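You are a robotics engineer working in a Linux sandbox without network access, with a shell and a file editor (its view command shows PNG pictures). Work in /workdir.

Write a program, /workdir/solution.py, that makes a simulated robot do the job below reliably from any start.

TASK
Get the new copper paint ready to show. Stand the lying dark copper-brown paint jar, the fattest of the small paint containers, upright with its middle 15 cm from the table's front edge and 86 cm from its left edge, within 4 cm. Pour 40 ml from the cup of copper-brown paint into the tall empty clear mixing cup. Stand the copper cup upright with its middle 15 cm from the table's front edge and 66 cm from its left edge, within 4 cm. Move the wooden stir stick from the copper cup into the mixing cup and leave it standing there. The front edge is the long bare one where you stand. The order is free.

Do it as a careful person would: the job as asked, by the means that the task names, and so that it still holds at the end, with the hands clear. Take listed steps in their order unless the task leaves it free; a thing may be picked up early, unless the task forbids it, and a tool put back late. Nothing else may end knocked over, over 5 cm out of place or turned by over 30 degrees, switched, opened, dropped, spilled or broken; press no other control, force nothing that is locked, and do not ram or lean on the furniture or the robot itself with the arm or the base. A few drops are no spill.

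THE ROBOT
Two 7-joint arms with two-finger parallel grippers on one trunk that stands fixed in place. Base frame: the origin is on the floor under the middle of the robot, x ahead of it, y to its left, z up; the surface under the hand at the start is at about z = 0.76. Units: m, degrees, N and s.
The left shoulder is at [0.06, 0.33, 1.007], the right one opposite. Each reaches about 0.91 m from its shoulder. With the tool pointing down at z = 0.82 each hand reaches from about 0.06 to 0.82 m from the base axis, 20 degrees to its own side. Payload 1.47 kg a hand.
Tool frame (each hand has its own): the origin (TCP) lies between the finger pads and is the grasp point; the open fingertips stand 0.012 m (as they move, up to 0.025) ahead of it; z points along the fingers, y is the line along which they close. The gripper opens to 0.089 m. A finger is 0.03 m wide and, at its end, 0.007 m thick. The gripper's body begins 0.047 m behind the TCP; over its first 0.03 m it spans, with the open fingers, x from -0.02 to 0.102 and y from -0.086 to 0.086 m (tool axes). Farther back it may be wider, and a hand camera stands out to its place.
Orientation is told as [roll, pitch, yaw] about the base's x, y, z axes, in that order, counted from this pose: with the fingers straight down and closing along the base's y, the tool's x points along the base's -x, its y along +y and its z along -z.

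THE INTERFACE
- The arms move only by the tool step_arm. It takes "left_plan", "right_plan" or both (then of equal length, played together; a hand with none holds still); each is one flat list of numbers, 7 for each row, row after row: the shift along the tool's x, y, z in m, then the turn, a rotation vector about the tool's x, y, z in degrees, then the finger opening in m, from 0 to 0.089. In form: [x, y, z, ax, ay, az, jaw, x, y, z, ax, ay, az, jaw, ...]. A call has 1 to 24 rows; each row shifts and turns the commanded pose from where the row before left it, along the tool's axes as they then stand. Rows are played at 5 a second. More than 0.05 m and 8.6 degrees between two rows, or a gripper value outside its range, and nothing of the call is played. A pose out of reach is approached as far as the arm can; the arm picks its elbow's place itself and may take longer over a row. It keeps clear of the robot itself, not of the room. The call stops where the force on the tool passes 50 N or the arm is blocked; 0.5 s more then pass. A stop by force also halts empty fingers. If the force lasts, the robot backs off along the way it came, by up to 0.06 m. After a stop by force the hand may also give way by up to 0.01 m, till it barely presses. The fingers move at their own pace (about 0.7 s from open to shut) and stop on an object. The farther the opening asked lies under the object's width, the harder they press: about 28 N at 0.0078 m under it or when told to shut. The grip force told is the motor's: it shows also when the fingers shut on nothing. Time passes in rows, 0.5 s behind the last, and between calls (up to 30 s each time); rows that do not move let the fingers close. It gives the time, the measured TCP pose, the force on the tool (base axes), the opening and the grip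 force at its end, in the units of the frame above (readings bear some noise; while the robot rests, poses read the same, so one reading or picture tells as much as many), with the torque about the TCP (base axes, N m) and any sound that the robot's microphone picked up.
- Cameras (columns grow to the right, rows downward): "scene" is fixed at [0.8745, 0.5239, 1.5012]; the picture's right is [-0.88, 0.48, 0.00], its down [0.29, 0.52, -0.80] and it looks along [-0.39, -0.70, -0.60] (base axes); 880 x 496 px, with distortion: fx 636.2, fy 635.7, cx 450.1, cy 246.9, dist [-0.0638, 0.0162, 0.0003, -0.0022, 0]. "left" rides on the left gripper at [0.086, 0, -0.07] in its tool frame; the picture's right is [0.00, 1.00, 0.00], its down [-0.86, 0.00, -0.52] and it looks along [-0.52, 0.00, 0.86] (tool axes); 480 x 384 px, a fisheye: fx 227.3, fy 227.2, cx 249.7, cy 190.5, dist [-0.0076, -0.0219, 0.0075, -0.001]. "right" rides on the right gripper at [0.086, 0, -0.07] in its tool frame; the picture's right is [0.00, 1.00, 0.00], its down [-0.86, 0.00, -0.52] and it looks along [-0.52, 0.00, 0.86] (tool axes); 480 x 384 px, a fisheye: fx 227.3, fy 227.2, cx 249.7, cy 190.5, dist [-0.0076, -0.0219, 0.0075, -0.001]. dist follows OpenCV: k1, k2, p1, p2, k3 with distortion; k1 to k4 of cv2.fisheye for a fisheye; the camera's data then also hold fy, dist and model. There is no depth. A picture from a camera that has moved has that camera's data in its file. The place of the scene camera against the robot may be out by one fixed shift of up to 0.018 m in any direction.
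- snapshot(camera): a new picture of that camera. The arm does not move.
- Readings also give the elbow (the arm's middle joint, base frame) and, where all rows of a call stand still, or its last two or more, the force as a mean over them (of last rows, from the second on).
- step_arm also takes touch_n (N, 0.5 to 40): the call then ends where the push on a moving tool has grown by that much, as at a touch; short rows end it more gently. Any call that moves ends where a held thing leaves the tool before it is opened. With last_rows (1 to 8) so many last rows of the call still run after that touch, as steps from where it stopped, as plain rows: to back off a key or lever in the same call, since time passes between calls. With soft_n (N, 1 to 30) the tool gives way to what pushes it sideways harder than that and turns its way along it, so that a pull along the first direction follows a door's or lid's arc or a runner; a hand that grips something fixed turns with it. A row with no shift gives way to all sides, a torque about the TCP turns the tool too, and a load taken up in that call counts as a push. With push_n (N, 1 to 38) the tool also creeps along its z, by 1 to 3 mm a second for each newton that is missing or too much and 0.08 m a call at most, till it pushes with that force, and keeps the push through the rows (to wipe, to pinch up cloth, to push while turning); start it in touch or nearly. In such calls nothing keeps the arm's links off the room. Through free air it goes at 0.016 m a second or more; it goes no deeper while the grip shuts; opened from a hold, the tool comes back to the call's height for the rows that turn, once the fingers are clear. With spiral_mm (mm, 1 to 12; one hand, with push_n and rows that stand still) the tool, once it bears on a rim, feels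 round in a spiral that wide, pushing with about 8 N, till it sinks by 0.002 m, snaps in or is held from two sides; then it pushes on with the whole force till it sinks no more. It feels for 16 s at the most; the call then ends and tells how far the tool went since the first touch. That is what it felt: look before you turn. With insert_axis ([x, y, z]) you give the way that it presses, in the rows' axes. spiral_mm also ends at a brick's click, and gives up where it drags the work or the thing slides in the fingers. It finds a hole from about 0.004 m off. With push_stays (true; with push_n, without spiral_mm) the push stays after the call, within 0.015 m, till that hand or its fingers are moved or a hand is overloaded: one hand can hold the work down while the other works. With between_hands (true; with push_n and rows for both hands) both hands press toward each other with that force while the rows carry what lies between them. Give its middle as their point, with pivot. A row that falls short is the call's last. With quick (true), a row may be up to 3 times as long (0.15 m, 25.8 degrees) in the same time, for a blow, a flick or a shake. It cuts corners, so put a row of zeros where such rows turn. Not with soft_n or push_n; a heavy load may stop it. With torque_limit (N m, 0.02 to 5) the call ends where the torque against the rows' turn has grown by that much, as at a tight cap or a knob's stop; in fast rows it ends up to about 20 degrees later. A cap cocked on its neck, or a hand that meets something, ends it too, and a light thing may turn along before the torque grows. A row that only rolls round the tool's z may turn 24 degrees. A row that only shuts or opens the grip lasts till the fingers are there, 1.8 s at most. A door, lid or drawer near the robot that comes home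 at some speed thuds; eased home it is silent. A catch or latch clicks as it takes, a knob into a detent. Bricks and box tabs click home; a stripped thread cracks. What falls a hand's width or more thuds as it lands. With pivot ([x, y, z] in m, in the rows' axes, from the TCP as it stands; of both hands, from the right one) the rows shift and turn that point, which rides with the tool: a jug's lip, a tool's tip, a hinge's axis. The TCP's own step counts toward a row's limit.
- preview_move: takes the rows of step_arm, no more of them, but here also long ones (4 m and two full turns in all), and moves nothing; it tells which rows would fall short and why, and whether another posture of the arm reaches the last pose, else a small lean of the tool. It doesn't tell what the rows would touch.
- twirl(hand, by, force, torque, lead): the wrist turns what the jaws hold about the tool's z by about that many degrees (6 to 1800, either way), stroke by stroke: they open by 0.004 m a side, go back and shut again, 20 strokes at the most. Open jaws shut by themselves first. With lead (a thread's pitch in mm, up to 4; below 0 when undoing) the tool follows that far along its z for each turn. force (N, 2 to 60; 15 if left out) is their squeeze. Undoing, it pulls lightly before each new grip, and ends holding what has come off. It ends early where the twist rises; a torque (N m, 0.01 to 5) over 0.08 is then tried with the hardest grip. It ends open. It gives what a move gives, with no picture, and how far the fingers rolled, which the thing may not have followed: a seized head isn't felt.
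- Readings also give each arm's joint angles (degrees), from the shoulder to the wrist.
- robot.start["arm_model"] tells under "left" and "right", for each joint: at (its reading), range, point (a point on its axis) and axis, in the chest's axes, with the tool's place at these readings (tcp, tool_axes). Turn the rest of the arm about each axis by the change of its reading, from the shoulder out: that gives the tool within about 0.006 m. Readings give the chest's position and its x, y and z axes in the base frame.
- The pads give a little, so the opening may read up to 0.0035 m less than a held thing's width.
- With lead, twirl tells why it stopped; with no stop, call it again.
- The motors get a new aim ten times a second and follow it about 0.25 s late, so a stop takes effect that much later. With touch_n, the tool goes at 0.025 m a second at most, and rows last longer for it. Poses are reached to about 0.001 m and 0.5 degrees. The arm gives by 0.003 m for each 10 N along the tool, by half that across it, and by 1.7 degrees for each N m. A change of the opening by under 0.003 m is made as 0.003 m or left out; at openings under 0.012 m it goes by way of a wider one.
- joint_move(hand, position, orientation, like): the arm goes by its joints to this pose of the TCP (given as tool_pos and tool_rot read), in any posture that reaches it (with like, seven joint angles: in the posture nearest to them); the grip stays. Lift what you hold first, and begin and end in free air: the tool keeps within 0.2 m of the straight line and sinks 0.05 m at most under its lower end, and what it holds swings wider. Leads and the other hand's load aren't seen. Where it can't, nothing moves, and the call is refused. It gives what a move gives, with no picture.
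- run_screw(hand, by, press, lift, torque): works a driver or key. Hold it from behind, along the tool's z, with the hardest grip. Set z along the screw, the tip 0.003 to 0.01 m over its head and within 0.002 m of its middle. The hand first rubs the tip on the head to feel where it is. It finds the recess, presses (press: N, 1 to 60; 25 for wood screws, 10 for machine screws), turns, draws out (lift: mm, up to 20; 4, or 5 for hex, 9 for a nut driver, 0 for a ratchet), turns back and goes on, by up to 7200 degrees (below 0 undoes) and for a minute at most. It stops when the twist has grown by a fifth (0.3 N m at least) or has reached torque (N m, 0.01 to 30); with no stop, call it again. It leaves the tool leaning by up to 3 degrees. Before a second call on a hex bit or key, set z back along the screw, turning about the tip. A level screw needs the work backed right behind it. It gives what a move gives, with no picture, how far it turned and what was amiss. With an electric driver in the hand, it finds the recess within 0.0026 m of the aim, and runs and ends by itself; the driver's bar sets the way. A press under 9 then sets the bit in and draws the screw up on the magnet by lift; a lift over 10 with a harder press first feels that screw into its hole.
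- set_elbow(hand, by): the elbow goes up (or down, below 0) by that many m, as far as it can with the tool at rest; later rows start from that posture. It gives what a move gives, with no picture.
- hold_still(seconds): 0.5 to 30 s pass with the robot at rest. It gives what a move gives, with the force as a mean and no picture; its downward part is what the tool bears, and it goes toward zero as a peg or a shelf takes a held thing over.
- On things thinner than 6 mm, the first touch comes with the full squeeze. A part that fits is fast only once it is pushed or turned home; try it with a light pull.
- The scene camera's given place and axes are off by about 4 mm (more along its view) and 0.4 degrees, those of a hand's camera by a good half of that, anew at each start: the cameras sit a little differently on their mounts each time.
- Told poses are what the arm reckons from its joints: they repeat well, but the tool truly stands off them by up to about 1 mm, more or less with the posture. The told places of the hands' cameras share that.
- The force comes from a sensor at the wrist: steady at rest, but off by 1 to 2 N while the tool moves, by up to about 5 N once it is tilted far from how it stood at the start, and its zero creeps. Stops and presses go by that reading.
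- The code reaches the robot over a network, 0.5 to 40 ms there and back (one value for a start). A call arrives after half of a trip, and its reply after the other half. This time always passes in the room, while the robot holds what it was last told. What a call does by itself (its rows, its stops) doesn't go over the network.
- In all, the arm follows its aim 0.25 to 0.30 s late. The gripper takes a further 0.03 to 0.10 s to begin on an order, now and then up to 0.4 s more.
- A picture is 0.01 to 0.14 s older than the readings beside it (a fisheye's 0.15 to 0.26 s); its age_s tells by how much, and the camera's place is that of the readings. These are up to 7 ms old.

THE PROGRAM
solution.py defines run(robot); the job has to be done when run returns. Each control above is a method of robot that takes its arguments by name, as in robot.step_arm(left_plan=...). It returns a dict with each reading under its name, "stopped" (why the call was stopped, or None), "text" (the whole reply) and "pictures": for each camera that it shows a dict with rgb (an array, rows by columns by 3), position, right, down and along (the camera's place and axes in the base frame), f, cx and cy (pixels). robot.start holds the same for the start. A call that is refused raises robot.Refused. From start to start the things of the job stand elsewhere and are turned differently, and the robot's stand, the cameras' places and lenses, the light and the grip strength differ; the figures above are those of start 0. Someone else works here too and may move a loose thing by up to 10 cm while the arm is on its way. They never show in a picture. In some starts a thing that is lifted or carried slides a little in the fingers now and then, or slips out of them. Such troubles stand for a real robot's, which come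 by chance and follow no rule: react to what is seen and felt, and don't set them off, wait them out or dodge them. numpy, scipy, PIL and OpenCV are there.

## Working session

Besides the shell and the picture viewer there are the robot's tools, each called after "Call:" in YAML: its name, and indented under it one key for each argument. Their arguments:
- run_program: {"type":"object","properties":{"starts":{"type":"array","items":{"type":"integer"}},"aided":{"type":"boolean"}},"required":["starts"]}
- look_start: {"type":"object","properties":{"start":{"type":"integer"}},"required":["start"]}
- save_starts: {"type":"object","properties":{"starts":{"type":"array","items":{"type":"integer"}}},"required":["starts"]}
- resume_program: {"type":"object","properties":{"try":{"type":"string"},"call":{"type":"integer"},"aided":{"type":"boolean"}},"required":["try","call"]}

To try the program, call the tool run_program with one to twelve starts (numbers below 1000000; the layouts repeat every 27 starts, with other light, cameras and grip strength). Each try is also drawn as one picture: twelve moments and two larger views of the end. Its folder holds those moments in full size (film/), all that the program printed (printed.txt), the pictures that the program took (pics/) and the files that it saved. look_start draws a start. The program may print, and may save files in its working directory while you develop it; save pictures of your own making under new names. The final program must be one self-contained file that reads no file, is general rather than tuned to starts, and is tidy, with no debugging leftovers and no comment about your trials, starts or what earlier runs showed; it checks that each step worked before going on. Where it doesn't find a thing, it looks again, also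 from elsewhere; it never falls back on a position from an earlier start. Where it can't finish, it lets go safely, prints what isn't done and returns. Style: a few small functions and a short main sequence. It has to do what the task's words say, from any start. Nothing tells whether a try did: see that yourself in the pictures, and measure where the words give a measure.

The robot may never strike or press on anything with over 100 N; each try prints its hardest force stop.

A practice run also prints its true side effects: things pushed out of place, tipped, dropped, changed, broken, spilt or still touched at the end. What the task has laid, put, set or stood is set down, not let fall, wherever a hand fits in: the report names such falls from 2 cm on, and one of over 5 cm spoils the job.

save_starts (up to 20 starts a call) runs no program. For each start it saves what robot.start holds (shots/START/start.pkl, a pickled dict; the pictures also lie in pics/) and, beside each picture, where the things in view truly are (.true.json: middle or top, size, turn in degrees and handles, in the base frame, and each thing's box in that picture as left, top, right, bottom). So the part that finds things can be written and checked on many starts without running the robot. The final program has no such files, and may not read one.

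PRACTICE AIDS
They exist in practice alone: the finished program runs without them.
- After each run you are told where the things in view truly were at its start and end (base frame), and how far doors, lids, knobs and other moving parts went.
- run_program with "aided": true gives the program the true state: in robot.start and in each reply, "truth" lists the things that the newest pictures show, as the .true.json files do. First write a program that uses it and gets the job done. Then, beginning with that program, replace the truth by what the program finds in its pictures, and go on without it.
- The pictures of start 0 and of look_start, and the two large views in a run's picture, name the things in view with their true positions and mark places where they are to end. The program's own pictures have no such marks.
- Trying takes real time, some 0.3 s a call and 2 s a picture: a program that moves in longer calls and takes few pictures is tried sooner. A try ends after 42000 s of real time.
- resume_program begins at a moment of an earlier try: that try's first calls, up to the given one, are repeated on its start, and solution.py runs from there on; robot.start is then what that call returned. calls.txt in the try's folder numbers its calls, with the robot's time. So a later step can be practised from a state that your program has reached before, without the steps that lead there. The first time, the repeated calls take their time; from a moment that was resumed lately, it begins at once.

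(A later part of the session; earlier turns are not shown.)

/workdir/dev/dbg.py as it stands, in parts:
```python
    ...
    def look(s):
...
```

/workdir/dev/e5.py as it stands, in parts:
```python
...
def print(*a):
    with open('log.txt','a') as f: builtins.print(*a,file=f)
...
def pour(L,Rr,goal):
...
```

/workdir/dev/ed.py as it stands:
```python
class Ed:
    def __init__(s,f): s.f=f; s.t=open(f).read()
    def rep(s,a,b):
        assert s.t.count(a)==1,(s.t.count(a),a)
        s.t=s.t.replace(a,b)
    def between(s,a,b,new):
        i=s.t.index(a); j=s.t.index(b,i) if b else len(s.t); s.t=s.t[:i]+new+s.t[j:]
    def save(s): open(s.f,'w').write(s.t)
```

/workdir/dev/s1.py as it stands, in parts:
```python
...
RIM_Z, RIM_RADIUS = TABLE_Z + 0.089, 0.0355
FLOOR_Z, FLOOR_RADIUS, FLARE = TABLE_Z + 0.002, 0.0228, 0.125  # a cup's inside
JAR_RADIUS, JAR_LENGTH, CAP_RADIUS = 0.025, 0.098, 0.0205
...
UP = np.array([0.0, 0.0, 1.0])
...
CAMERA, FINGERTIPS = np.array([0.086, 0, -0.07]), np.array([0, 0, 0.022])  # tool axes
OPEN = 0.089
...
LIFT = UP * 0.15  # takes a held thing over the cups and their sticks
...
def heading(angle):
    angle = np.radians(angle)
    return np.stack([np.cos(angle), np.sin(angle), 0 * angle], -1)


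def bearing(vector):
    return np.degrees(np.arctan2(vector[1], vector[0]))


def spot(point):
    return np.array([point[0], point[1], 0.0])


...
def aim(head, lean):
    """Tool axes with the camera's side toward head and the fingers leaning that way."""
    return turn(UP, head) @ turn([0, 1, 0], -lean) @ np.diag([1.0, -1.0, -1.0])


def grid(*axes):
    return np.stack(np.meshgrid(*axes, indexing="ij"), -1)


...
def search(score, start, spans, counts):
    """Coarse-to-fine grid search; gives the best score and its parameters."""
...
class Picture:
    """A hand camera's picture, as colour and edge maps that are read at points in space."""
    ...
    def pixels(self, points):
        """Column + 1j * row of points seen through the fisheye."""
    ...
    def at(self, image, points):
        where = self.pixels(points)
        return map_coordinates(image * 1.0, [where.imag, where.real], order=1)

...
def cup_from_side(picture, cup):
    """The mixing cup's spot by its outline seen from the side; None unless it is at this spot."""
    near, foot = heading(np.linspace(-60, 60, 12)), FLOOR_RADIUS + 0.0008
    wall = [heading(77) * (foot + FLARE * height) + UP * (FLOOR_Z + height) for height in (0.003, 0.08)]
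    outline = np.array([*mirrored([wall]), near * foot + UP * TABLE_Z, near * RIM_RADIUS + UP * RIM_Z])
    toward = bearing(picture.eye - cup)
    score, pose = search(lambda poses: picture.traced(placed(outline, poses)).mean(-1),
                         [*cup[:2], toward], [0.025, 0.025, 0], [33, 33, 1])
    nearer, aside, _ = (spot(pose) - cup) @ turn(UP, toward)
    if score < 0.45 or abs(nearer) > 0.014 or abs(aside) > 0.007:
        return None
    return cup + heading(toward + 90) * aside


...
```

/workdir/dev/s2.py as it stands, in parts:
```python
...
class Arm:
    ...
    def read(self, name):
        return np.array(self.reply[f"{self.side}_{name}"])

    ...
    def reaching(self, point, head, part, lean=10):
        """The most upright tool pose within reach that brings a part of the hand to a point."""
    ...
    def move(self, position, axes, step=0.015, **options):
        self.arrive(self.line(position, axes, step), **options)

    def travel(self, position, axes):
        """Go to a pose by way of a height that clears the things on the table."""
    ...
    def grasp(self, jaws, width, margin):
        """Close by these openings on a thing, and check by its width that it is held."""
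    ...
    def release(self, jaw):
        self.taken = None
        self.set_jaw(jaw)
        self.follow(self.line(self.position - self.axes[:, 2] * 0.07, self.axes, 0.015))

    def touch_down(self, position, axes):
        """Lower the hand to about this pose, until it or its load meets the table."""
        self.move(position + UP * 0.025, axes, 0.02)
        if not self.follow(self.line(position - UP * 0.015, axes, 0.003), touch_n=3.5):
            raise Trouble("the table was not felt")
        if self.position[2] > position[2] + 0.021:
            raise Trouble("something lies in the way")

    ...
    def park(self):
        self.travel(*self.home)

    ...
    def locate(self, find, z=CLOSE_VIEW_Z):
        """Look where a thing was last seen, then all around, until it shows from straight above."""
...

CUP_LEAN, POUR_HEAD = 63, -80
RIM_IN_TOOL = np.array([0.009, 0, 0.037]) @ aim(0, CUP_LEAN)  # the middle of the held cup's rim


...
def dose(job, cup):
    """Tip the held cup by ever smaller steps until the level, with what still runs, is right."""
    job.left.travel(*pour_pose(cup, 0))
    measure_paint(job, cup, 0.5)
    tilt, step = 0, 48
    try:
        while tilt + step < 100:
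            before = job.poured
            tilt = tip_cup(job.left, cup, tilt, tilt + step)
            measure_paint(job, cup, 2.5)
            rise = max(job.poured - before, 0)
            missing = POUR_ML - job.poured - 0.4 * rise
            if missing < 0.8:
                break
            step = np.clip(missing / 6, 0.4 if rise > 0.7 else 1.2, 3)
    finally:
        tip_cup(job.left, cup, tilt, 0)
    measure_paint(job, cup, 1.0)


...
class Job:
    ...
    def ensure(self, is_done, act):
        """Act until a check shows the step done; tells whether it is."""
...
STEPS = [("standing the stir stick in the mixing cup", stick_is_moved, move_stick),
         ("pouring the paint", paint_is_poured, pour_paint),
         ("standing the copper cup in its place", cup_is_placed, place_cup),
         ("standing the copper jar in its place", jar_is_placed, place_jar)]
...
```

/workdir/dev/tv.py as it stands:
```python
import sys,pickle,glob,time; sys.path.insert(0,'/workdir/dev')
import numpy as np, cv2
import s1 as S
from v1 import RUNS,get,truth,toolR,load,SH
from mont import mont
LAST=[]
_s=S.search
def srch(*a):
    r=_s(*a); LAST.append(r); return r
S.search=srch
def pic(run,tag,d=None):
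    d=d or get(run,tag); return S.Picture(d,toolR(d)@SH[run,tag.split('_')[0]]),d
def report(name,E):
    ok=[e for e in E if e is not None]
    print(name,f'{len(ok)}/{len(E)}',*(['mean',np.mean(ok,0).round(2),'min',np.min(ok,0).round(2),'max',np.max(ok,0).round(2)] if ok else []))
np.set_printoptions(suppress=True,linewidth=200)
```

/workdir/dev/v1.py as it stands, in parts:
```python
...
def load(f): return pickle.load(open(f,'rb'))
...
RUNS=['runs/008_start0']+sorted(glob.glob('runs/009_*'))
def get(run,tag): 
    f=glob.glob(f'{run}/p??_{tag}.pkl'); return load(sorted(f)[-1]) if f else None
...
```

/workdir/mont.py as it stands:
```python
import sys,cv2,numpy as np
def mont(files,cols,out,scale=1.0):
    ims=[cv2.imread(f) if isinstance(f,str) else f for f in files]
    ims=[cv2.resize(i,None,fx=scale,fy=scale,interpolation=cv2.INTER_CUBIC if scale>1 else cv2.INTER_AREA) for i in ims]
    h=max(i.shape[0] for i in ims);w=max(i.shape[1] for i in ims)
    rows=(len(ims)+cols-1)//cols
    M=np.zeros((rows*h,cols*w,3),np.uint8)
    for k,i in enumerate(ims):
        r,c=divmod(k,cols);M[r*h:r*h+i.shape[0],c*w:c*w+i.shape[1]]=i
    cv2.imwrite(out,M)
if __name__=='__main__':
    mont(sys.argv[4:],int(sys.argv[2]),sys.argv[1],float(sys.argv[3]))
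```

```bash
cd /workdir; cat > lg.py <<'EOF'
import sys,re
for f in sys.argv[2:]:
    print('==',f); pour=[]
    for l in open(f+'/log.txt'):
        l=re.sub(' +',' ',l).strip()
        m=re.search(r'err mm \[(.*?)\]',l)
        if 'SEE tip_cup' in l: pour.append(f'@{float(l.split()[-1]):.1f}')
        elif 'SEE paint_ml' in l: pour.append(f'{float(l.split()[-1]):.1f}')
        elif m and max(abs(float(v)) for v in m.group(1).split())>4 and 'touch_down' not in l: print(l[:190])
        elif re.search(sys.argv[1],l): print(l[:190])
    print(re.sub(r'(@[\d.]+ 0.0 )+','',' '.join(pour))); print(open(f+'/printed.txt').read().strip().replace('\n',' | '))
EOF
python lg.py 'CHG|SEE (find|cam|room|cup_st)|grasp|touch_down.*force' runs/011_start7
```

```text
== runs/011_start7
SEE camera_shift [-0.0018 0.0002 0.0038]
SEE camera_shift [ 0.0024 0.0001 -0.0049]
SEE find_corner [0.2344 0.7553 0.119 ]
SEE find_mixing_cup [0.5765 0.0201 0. ]
SEE find_mixing_cup [0.5785 0.02 0. ]
SEE find_standing_stick None
SEE find_copper_cup [0.7156 0.1086 0. ]
SEE find_copper_cup [0.7184 0.1078 0. ]
SEE find_standing_stick [ 0.7167 0.1086 99.1467]
SEE cup_stands_at 1.0
t=24.3 left set_jaw<grasp<take_standing_stick [0.707 0.163 0.893] err mm [-0.2 0.2 0.9] q [ 19. 27. -7. 104. 53. 25. -16.] F [0.4 0. 1.7] w 0.0017 24.0
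CHG copper stir stick [0.716, 0.124, 0.831] -> [0.571, 0.004, 0.987] 150.0 26
SEE cup_stands_at 1.0
CHG copper stir stick [0.571, 0.004, 0.987] -> [0.567, 0.0, 0.834] 149.0 26
SEE find_mixing_cup [0.5763 0.0198 0. ]
SEE find_standing_stick [ 0.5726 0.016 -116.1415]
SEE find_mixing_cup [0.5793 0.0196 0. ]
SEE find_copper_cup [0.7185 0.1111 0. ]
SEE find_standing_stick None
SEE cup_stands_at 1.0
t=53.0 left set_jaw<grasp<take_cup [0.715 0.12 0.814] err mm [0. 0. 0.] q [ 3. 44. 5. 95. 92. 48. -133.] F [ 0.3 0.1 -0.2] w 0.0716 0.0
t=54.8 left set_jaw<grasp<take_cup [0.715 0.12 0.814] err mm [-0.3 0.1 0.4] q [ 3. 44. 5. 95. 92. 48. -133.] F [1.4 0.7 1.9] w 0.0617 9.8
CHG copper paint cup [0.719, 0.107, 0.806] -> [0.541, 0.01, 0.956] -103.0 0
CHG copper paint cup [0.541, 0.01, 0.956] -> [0.52, 0.008, 0.914] -96.0 48
CHG copper paint cup [0.52, 0.008, 0.914] -> [0.519, 0.008, 0.911] -96.0 51
CHG copper paint cup [0.519, 0.008, 0.911] -> [0.52, 0.008, 0.907] -94.0 54
CHG copper paint cup [0.52, 0.008, 0.907] -> [0.519, 0.008, 0.903] -94.0 57
CHG copper paint cup [0.519, 0.008, 0.903] -> [0.519, 0.009, 0.899] -92.0 60
CHG copper stir stick [0.567, 0.0, 0.834] -> [0.569, 0.003, 0.83] 149.0 31
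CHG copper paint cup [0.521, 0.009, 0.898] -> [0.521, 0.008, 0.901] -90.0 66
CHG copper paint cup [0.521, 0.009, 0.904] -> [0.54, 0.011, 0.955] -104.0 0
t=117.7 left touch_down<put_cup<pour_paint [0.388 0.104 0.798] err mm [-0.8 -0.6 13.4] q [ 2. 18. 4. 138. 69. 68. -154.] F [ 0.1 -0.2 -0.9] w 0.0611 8.8 stopped in row 12 (left hand): the fo
CHG copper paint cup [0.54, 0.011, 0.955] -> [0.384, 0.091, 0.804] -129.0 0
SEE find_copper_cup [0.3844 0.0928 0. ]
SEE find_standing_jar None
SEE find_lying_jar [ 0.8412 -0.1406 2.2026]
SEE find_standing_jar None
SEE find_lying_jar [ 0.8417 -0.1406 2.7553]
SEE find_standing_jar None
SEE find_standing_jar None
SEE room_beside 0.0085
SEE room_beside 0.014
SEE find_lying_jar [ 0.8417 -0.1403 0.7683]
t=148.7 right set_jaw<grasp<take_lying_jar [ 0.842 -0.143 0.802] err mm [-0.1 0.3 0.1] q [ 29. 68. -28. 55. 28. 34. 4.] F [0.1 0.2 0. ] w 0.0508 27.6
t=159.9 right touch_down<place_jar [ 0.446 -0.224 0.787] err mm [ 0.3 -0. 12.8] q [ 19. 10. -16. 137. 43. 49. -135.] F [ 0.2 -0.5 0.3] w 0.0508 28.1 stopped in row 12 (right hand): the force
t=164.5 right set_jaw<grasp<place_jar [ 0.444 -0.217 0.795] err mm [0. 0.1 0.1] q [ 48. 14. -16. 135. -40. 51. -42.] F [ 0.4 0.5 -0.4] w 0.0508 28.5
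t=172.5 right touch_down<place_jar [ 0.388 -0.113 0.803] err mm [ 0. 0.3 14.6] q [ 40. 14. -32. 141. 71. 67. -151.] F [ 0.2 -0.3 0.1] w 0.0508 28.1 stopped in row 11 (right hand): the force 
CHG copper paint jar [0.842, -0.142, 0.787] -> [0.386, -0.104, 0.809] 15.0 0
SEE find_standing_jar [ 0.3843 -0.1047 0. ]
SEE find_standing_jar [ 0.3843 -0.1047 0. ]
SEE find_mixing_cup [0.577 0.0212 0. ]
SEE find_standing_stick [ 0.5755 0.0181 -121.873 ]
SEE find_copper_cup [0.3833 0.0934 0. ]
SEE find_standing_jar [ 0.3847 -0.104 0. ]
SEE find_standing_jar [ 0.3847 -0.104 0. ]
0.0 0.0 @60.0 2.0 @63.0 16.2 @66.0 26.6 @67.5 32.8 @68.3 39.2 @0.0 43.7
Paint in the mixing cup: 44 ml. | Not done: pouring no more than was asked
```

View /workdir/runs/011_start7/film.png

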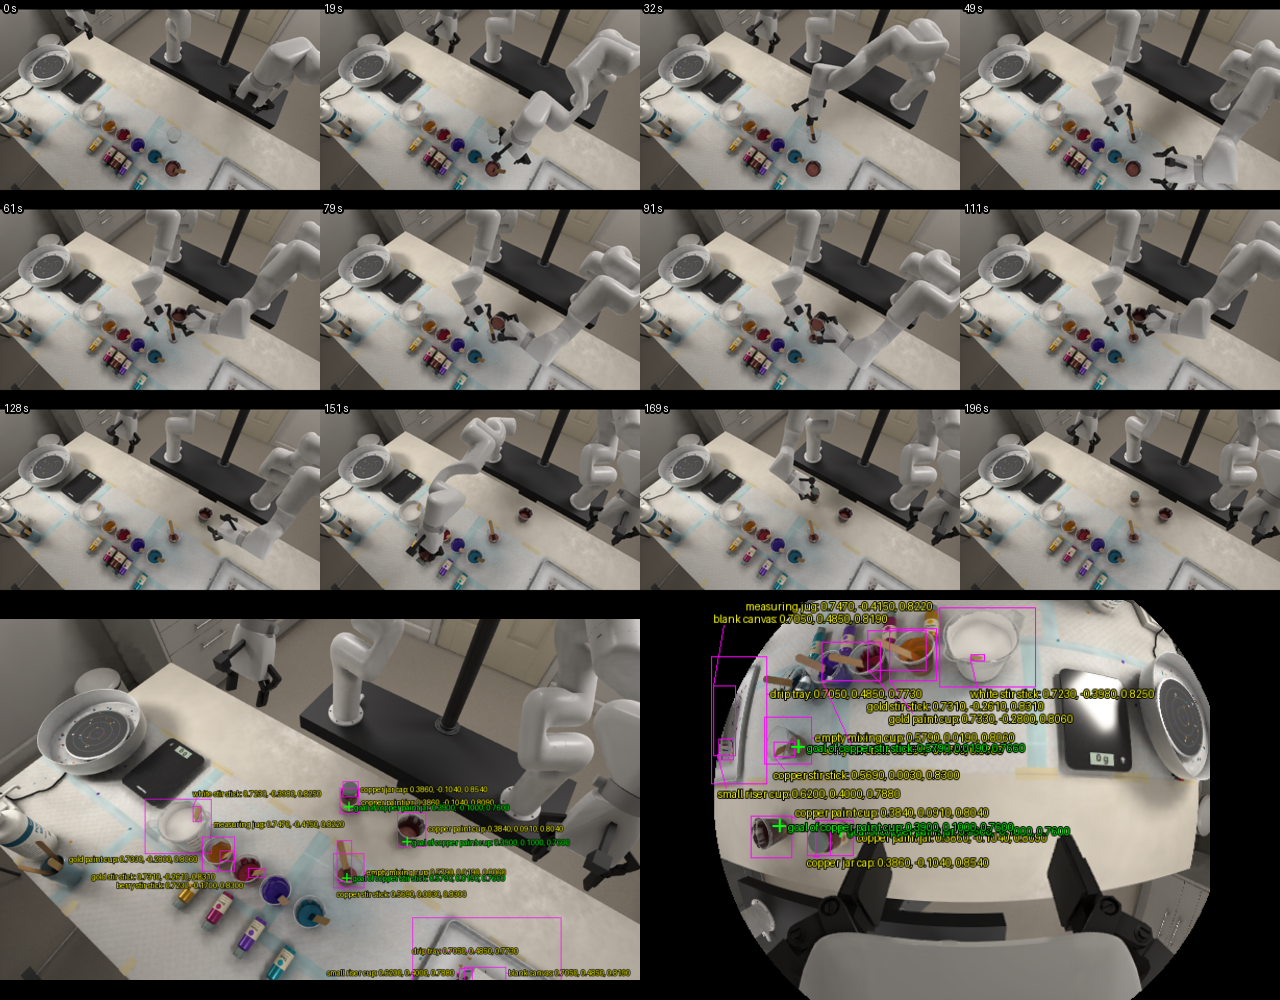

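```bash
cd /workdir; R=runs/011_start7; ls -l --time-style=full-iso $R | awk '{print $7,$9}' | sed -n '2,6p'; sed -n '62,80p' $R/calls.txt | cut -c1-80; cat > gz.py <<'EOF'
import sys,re,pickle,cv2,numpy as np
from mont import mont
ims=[]
for R in sys.argv[2:]:
    L=open(R+'/log.txt').read().splitlines(); o=[]
    for l in L:
        if l.startswith('PIC'): n=int(l.split()[1])
        if 'SEE paint_ml' in l: o.append((n,float(l.split()[-1])))
    for n,v in o[-int(sys.argv[1]):]:
        im=cv2.resize(pickle.load(open(f'{R}/p{n:02d}_right.pkl','rb'))['rgb'][175:245,208:292,::-1],None,fx=3.5,fy=3.5,interpolation=cv2.INTER_CUBIC)[::-1,::-1].copy()
        cv2.putText(im,f'{R[9:]} {v:.1f}',(2,14),0,0.5,(0,255,255),1); ims.append(im)
mont(ims,6,'v/a.png')
EOF
python gz.py 6 $R
```

```text
00:00:00.000000000 calls.txt
13:48:27.116149880 film
00:00:00.000000000 film.png
13:47:58.129651698 log.txt
13:30:25.573001255 p00_left.pkl
62 87.1 s snapshot
63 88.4 s step_arm
64 91.4 s hold_still
65 91.4 s snapshot
66 92.6 s step_arm
67 95.6 s hold_still
68 95.6 s snapshot
69 96.6 s step_arm
70 99.6 s hold_still
71 99.6 s snapshot
72 100.6 s step_arm
73 103.6 s hold_still
74 103.6 s snapshot
75 109.0 s step_arm
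76 110.5 s hold_still
77 110.6 s snapshot
78 113.0 s step_arm
79 114.9 s step_arm
80 117.7 s step_arm
```

View /workdir/v/a.png

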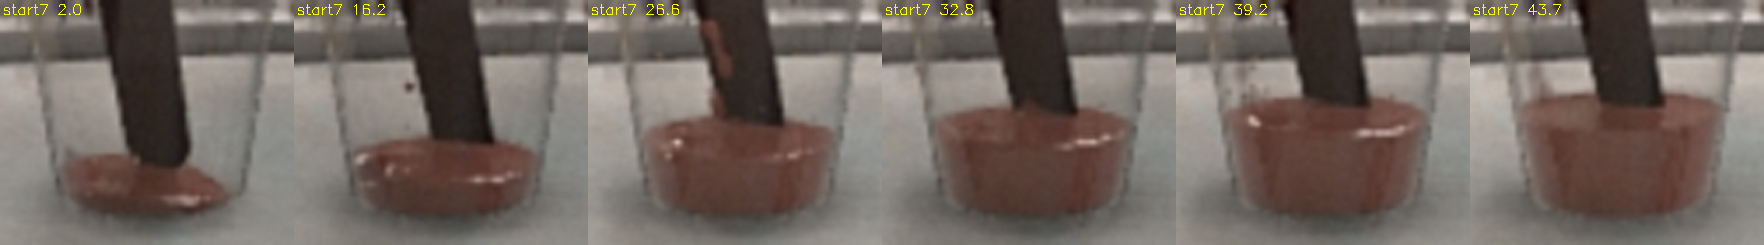

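```bash
cd /workdir; grep -A1 PIC runs/011_start7/log.txt | grep -B1 -E "find_mixing|cup_from" | grep PIC | tr '\n' ' '; cat > t.py <<'EOF'
import sys; sys.path.insert(0,'dev')
from tv import *
ims=[]
def crop(d): return cv2.resize(d['rgb'][175:245,208:292,::-1],None,fx=3.5,fy=3.5,interpolation=cv2.INTER_CUBIC)[::-1,::-1].copy()
for r in RUNS[1:7]: ims.append(crop(load(sorted(glob.glob(r+'/p??_right_t??.pkl'))[-1])))
for r in RUNS[1:7]: ims.append(crop(get(r,'right_poured')))
R='runs/011_start7'; L=open(R+'/log.txt').read().splitlines()
for l in L:
    if l.startswith('PIC'): n=int(l.split()[1])
    if 'SEE paint_ml' in l: g=n
    if 'SEE find_mixing' in l: m=n
dg=load(f'{R}/p{g:02d}_right.pkl'); dm=load(f'{R}/p{m:02d}_left.pkl'); cup=np.array([0.579,0.019,0])
p=S.Picture(dg,dg['shift']); H=np.arange(-0.006,0.036,0.0001)
def prof(p,img,angles):
    arc=S.heading(S.bearing(p.eye-cup)+angles)
    return p.at(img,cup+S.UP*S.FLOOR_Z+arc*S.FLOOR_RADIUS+H[:,None,None]*(arc*S.FLARE+S.UP)).mean(-1)
n,f=np.arange(-30,31,3),np.r_[125:150:2,211:236:2]
for k in (g-2,g-1,g):
    d=load(f'{R}/p{k:02d}_right.pkl'); p=S.Picture(d,d['shift']); bot,top=H[prof(p,p.copper,n)>.55].min(),H[prof(p,p.copper,f)>.55].max(); print(k,bot,top)
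q=S.Picture(dm,dm['shift']); rg=dm['rgb'][...,0]*1.0-dm['rgb'][...,1]; a=S.heading(np.arange(0,360,5))
def sc(x):
    c=(x*[1,1,0]+S.UP*(S.FLOOR_Z+top))[:,None]; r=x[:,2,None,None]
    return (q.at(rg,c+a*(r-.0007))-q.at(rg,c+a*(r+.0007))).mean(1)
print(S.search(sc,[.579,.019,.025],[.006,.006,.004],[13,13,13]),'model r',S.FLOOR_RADIUS+S.FLARE*(top-bot))
w=q.pixels(cup+S.UP*0.79); u,v=int(w.real),int(w.imag); ims.append(cv2.resize(dm['rgb'][v-35:v+35,u-42:u+42,::-1],None,fx=3.5,fy=3.5,interpolation=cv2.INTER_CUBIC))
mont(ims,6,'v/a.png')
EOF
python t.py
```

```text
PIC 3 left PIC 4 left PIC 10 left PIC 12 right PIC 22 right PIC 23 right PIC 30 left 22 0.001300000000000019 0.01940000000000007
23 0.001300000000000019 0.022500000000000075
24 0.0005000000000000169 0.02390000000000008
(np.float64(13.793420324114289), array([0.57771598, 0.02071598, 0.02645168])) model r 0.02572500000000001
```

View /workdir/v/a.png

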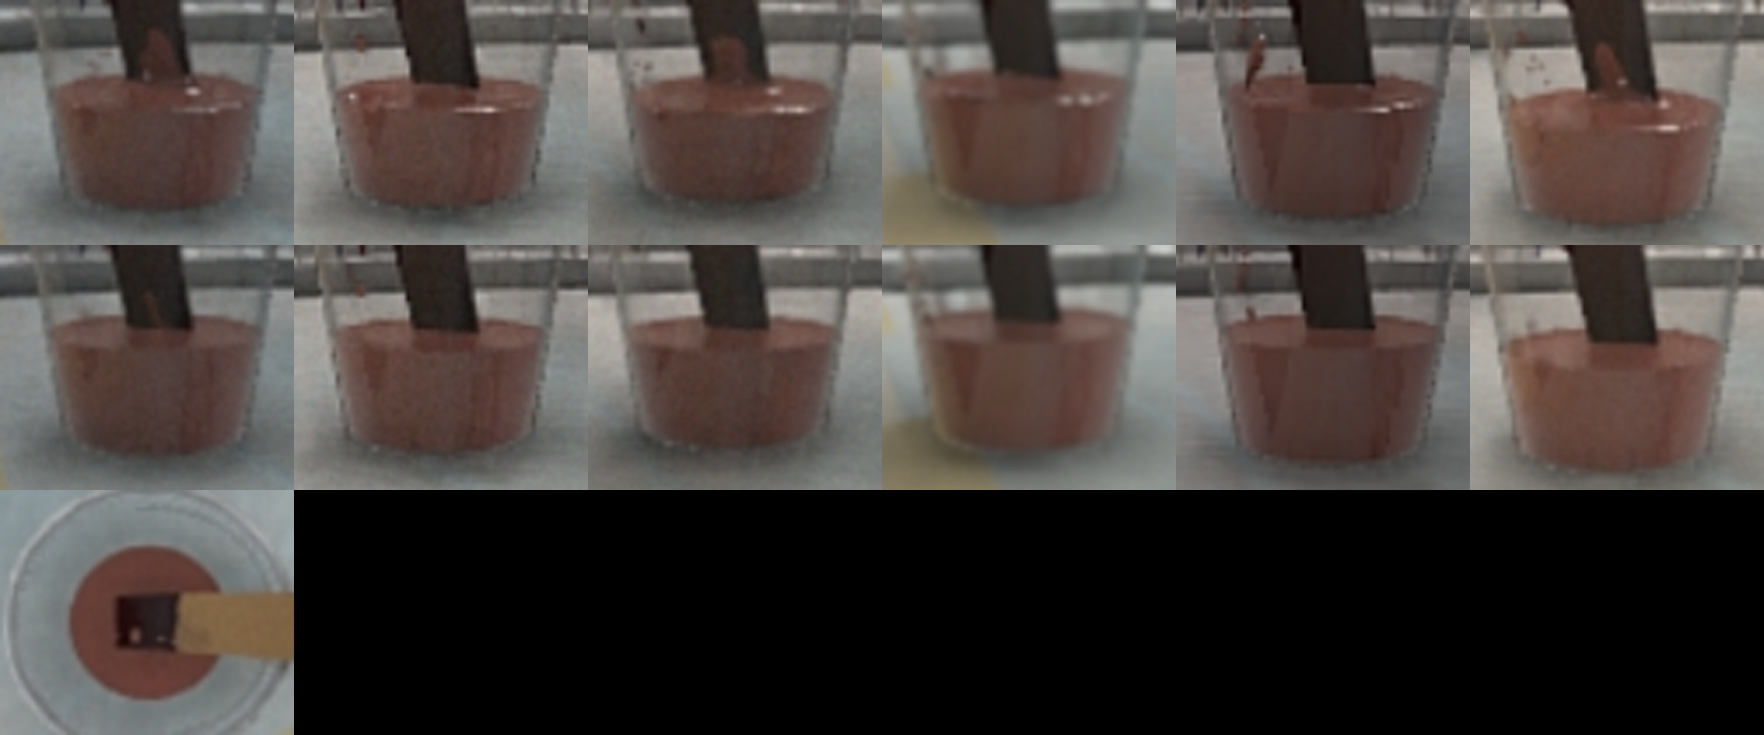

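```bash
cd /workdir; python - <<'EOF'
import sys; sys.path.insert(0,'dev')
from ed import Ed
e=Ed('dev/s1.py')
e.rep("TABLE_Z + 0.002, 0.0228, 0.125","TABLE_Z + 0.002, 0.0234, 0.125")
e.rep("FLOOR_RADIUS + 0.0008","FLOOR_RADIUS + 0.0003")
e.save()
e=Ed('dev/s2.py')
e.rep('''            missing = POUR_ML - job.poured - 0.4 * rise
            if missing < 0.8:
                break
            step = np.clip(missing / 6, 0.4 if rise > 0.7 else 1.2, 3)''','''            missing = POUR_ML - job.poured - SETTLING_ML
            if missing < 0.3 * rise + 0.8:
                break
            step = np.clip((missing - 1.3 * rise) / 5, 0.3 if rise > 0.7 else 0.8, 3)''')
e.rep("CUP_LEAN, POUR_HEAD = 63, -80\n","CUP_LEAN, POUR_HEAD = 63, -80\nSETTLING_ML = 1.5  # running paint heaps up in the middle, so its edge reads this much low\n")
e.save()
EOF
cat > dev/weigh.py <<'EOF'

def _weigh(job,tag,back):
    job.left.park(); a=job.right; a.seen[find_mixing_cup]=job.left.seen[find_mixing_cup]; cup=a.locate(find_mixing_cup)
    sc=job.jar_goal+[0.25,-0.55,0]; R=aim(-10,63)
    P=lambda c,dz: spot(c)+UP*(RIM_Z+dz)-R@RIM_IN_TOOL
    def carry(p,q):
        a.travel(p-R[:,2]*0.08,R); a.move(p,R); a.grasp([0.072,0.057],0.063,0.006); a.move(p+LIFT,R,0.02)
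        a.move(spot(p+q)/2*[0,1,0]+[0.48,0,p[2]]+LIFT,R,0.025); a.move(q+LIFT,R,0.025); a.touch_down(q,R); a.release(OPEN)
    carry(P(cup,0),P(sc,0.018))
    a.travel(*a.reaching(sc+[-0.12,0,1.04],0,CAMERA,lean=25)); job.robot.hold_still(seconds=2); pic=a.look()
    import cv2
    t=np.arange(-0.05,0.05,0.0004); g=grid(-t[50:200],-t,0.78)[:,:,0]+sc+[-0.1,0,0]
    cv2.imwrite(f'scale_{tag}.png',np.dstack([pic.at(pic.data['rgb'][...,k],g) for k in(2,1,0)]).astype(np.uint8))
    if back: carry(P(sc,0.018),P(cup,0))
    a.park()
def run(robot):
    global POUR_ML
    POUR_ML=[12,40,24,40,12,46][int(abs(robot.start['left_tool_pos'][0])*1e4)%6]; print('target',POUR_ML)
    job=Job(robot); job.ensure(table_is_measured,measure_table); job.ensure(*STEPS[0][1:])
    _weigh(job,'a',True)
    for n,c,a in STEPS[1:]: print(n,job.ensure(c,a))
    print('poured',job.poured); _weigh(job,'b',False)
EOF
cat dev/s1.py dev/s2.py dev/dbg.py dev/weigh.py > solution.py; python - <<'EOF'
import pickle
print({s:[12,40,24,40,12,46][int(abs(pickle.load(open(f'shots/{s}/start.pkl','rb'))['left_tool_pos'][0])*1e4)%6] for s in range(11,27)})
EOF
```

```text
{11: 12, 12: 12, 13: 24, 14: 12, 15: 40, 16: 12, 17: 12, 18: 12, 19: 40, 20: 40, 21: 46, 22: 46, 23: 40, 24: 12, 25: 46, 26: 40}
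```

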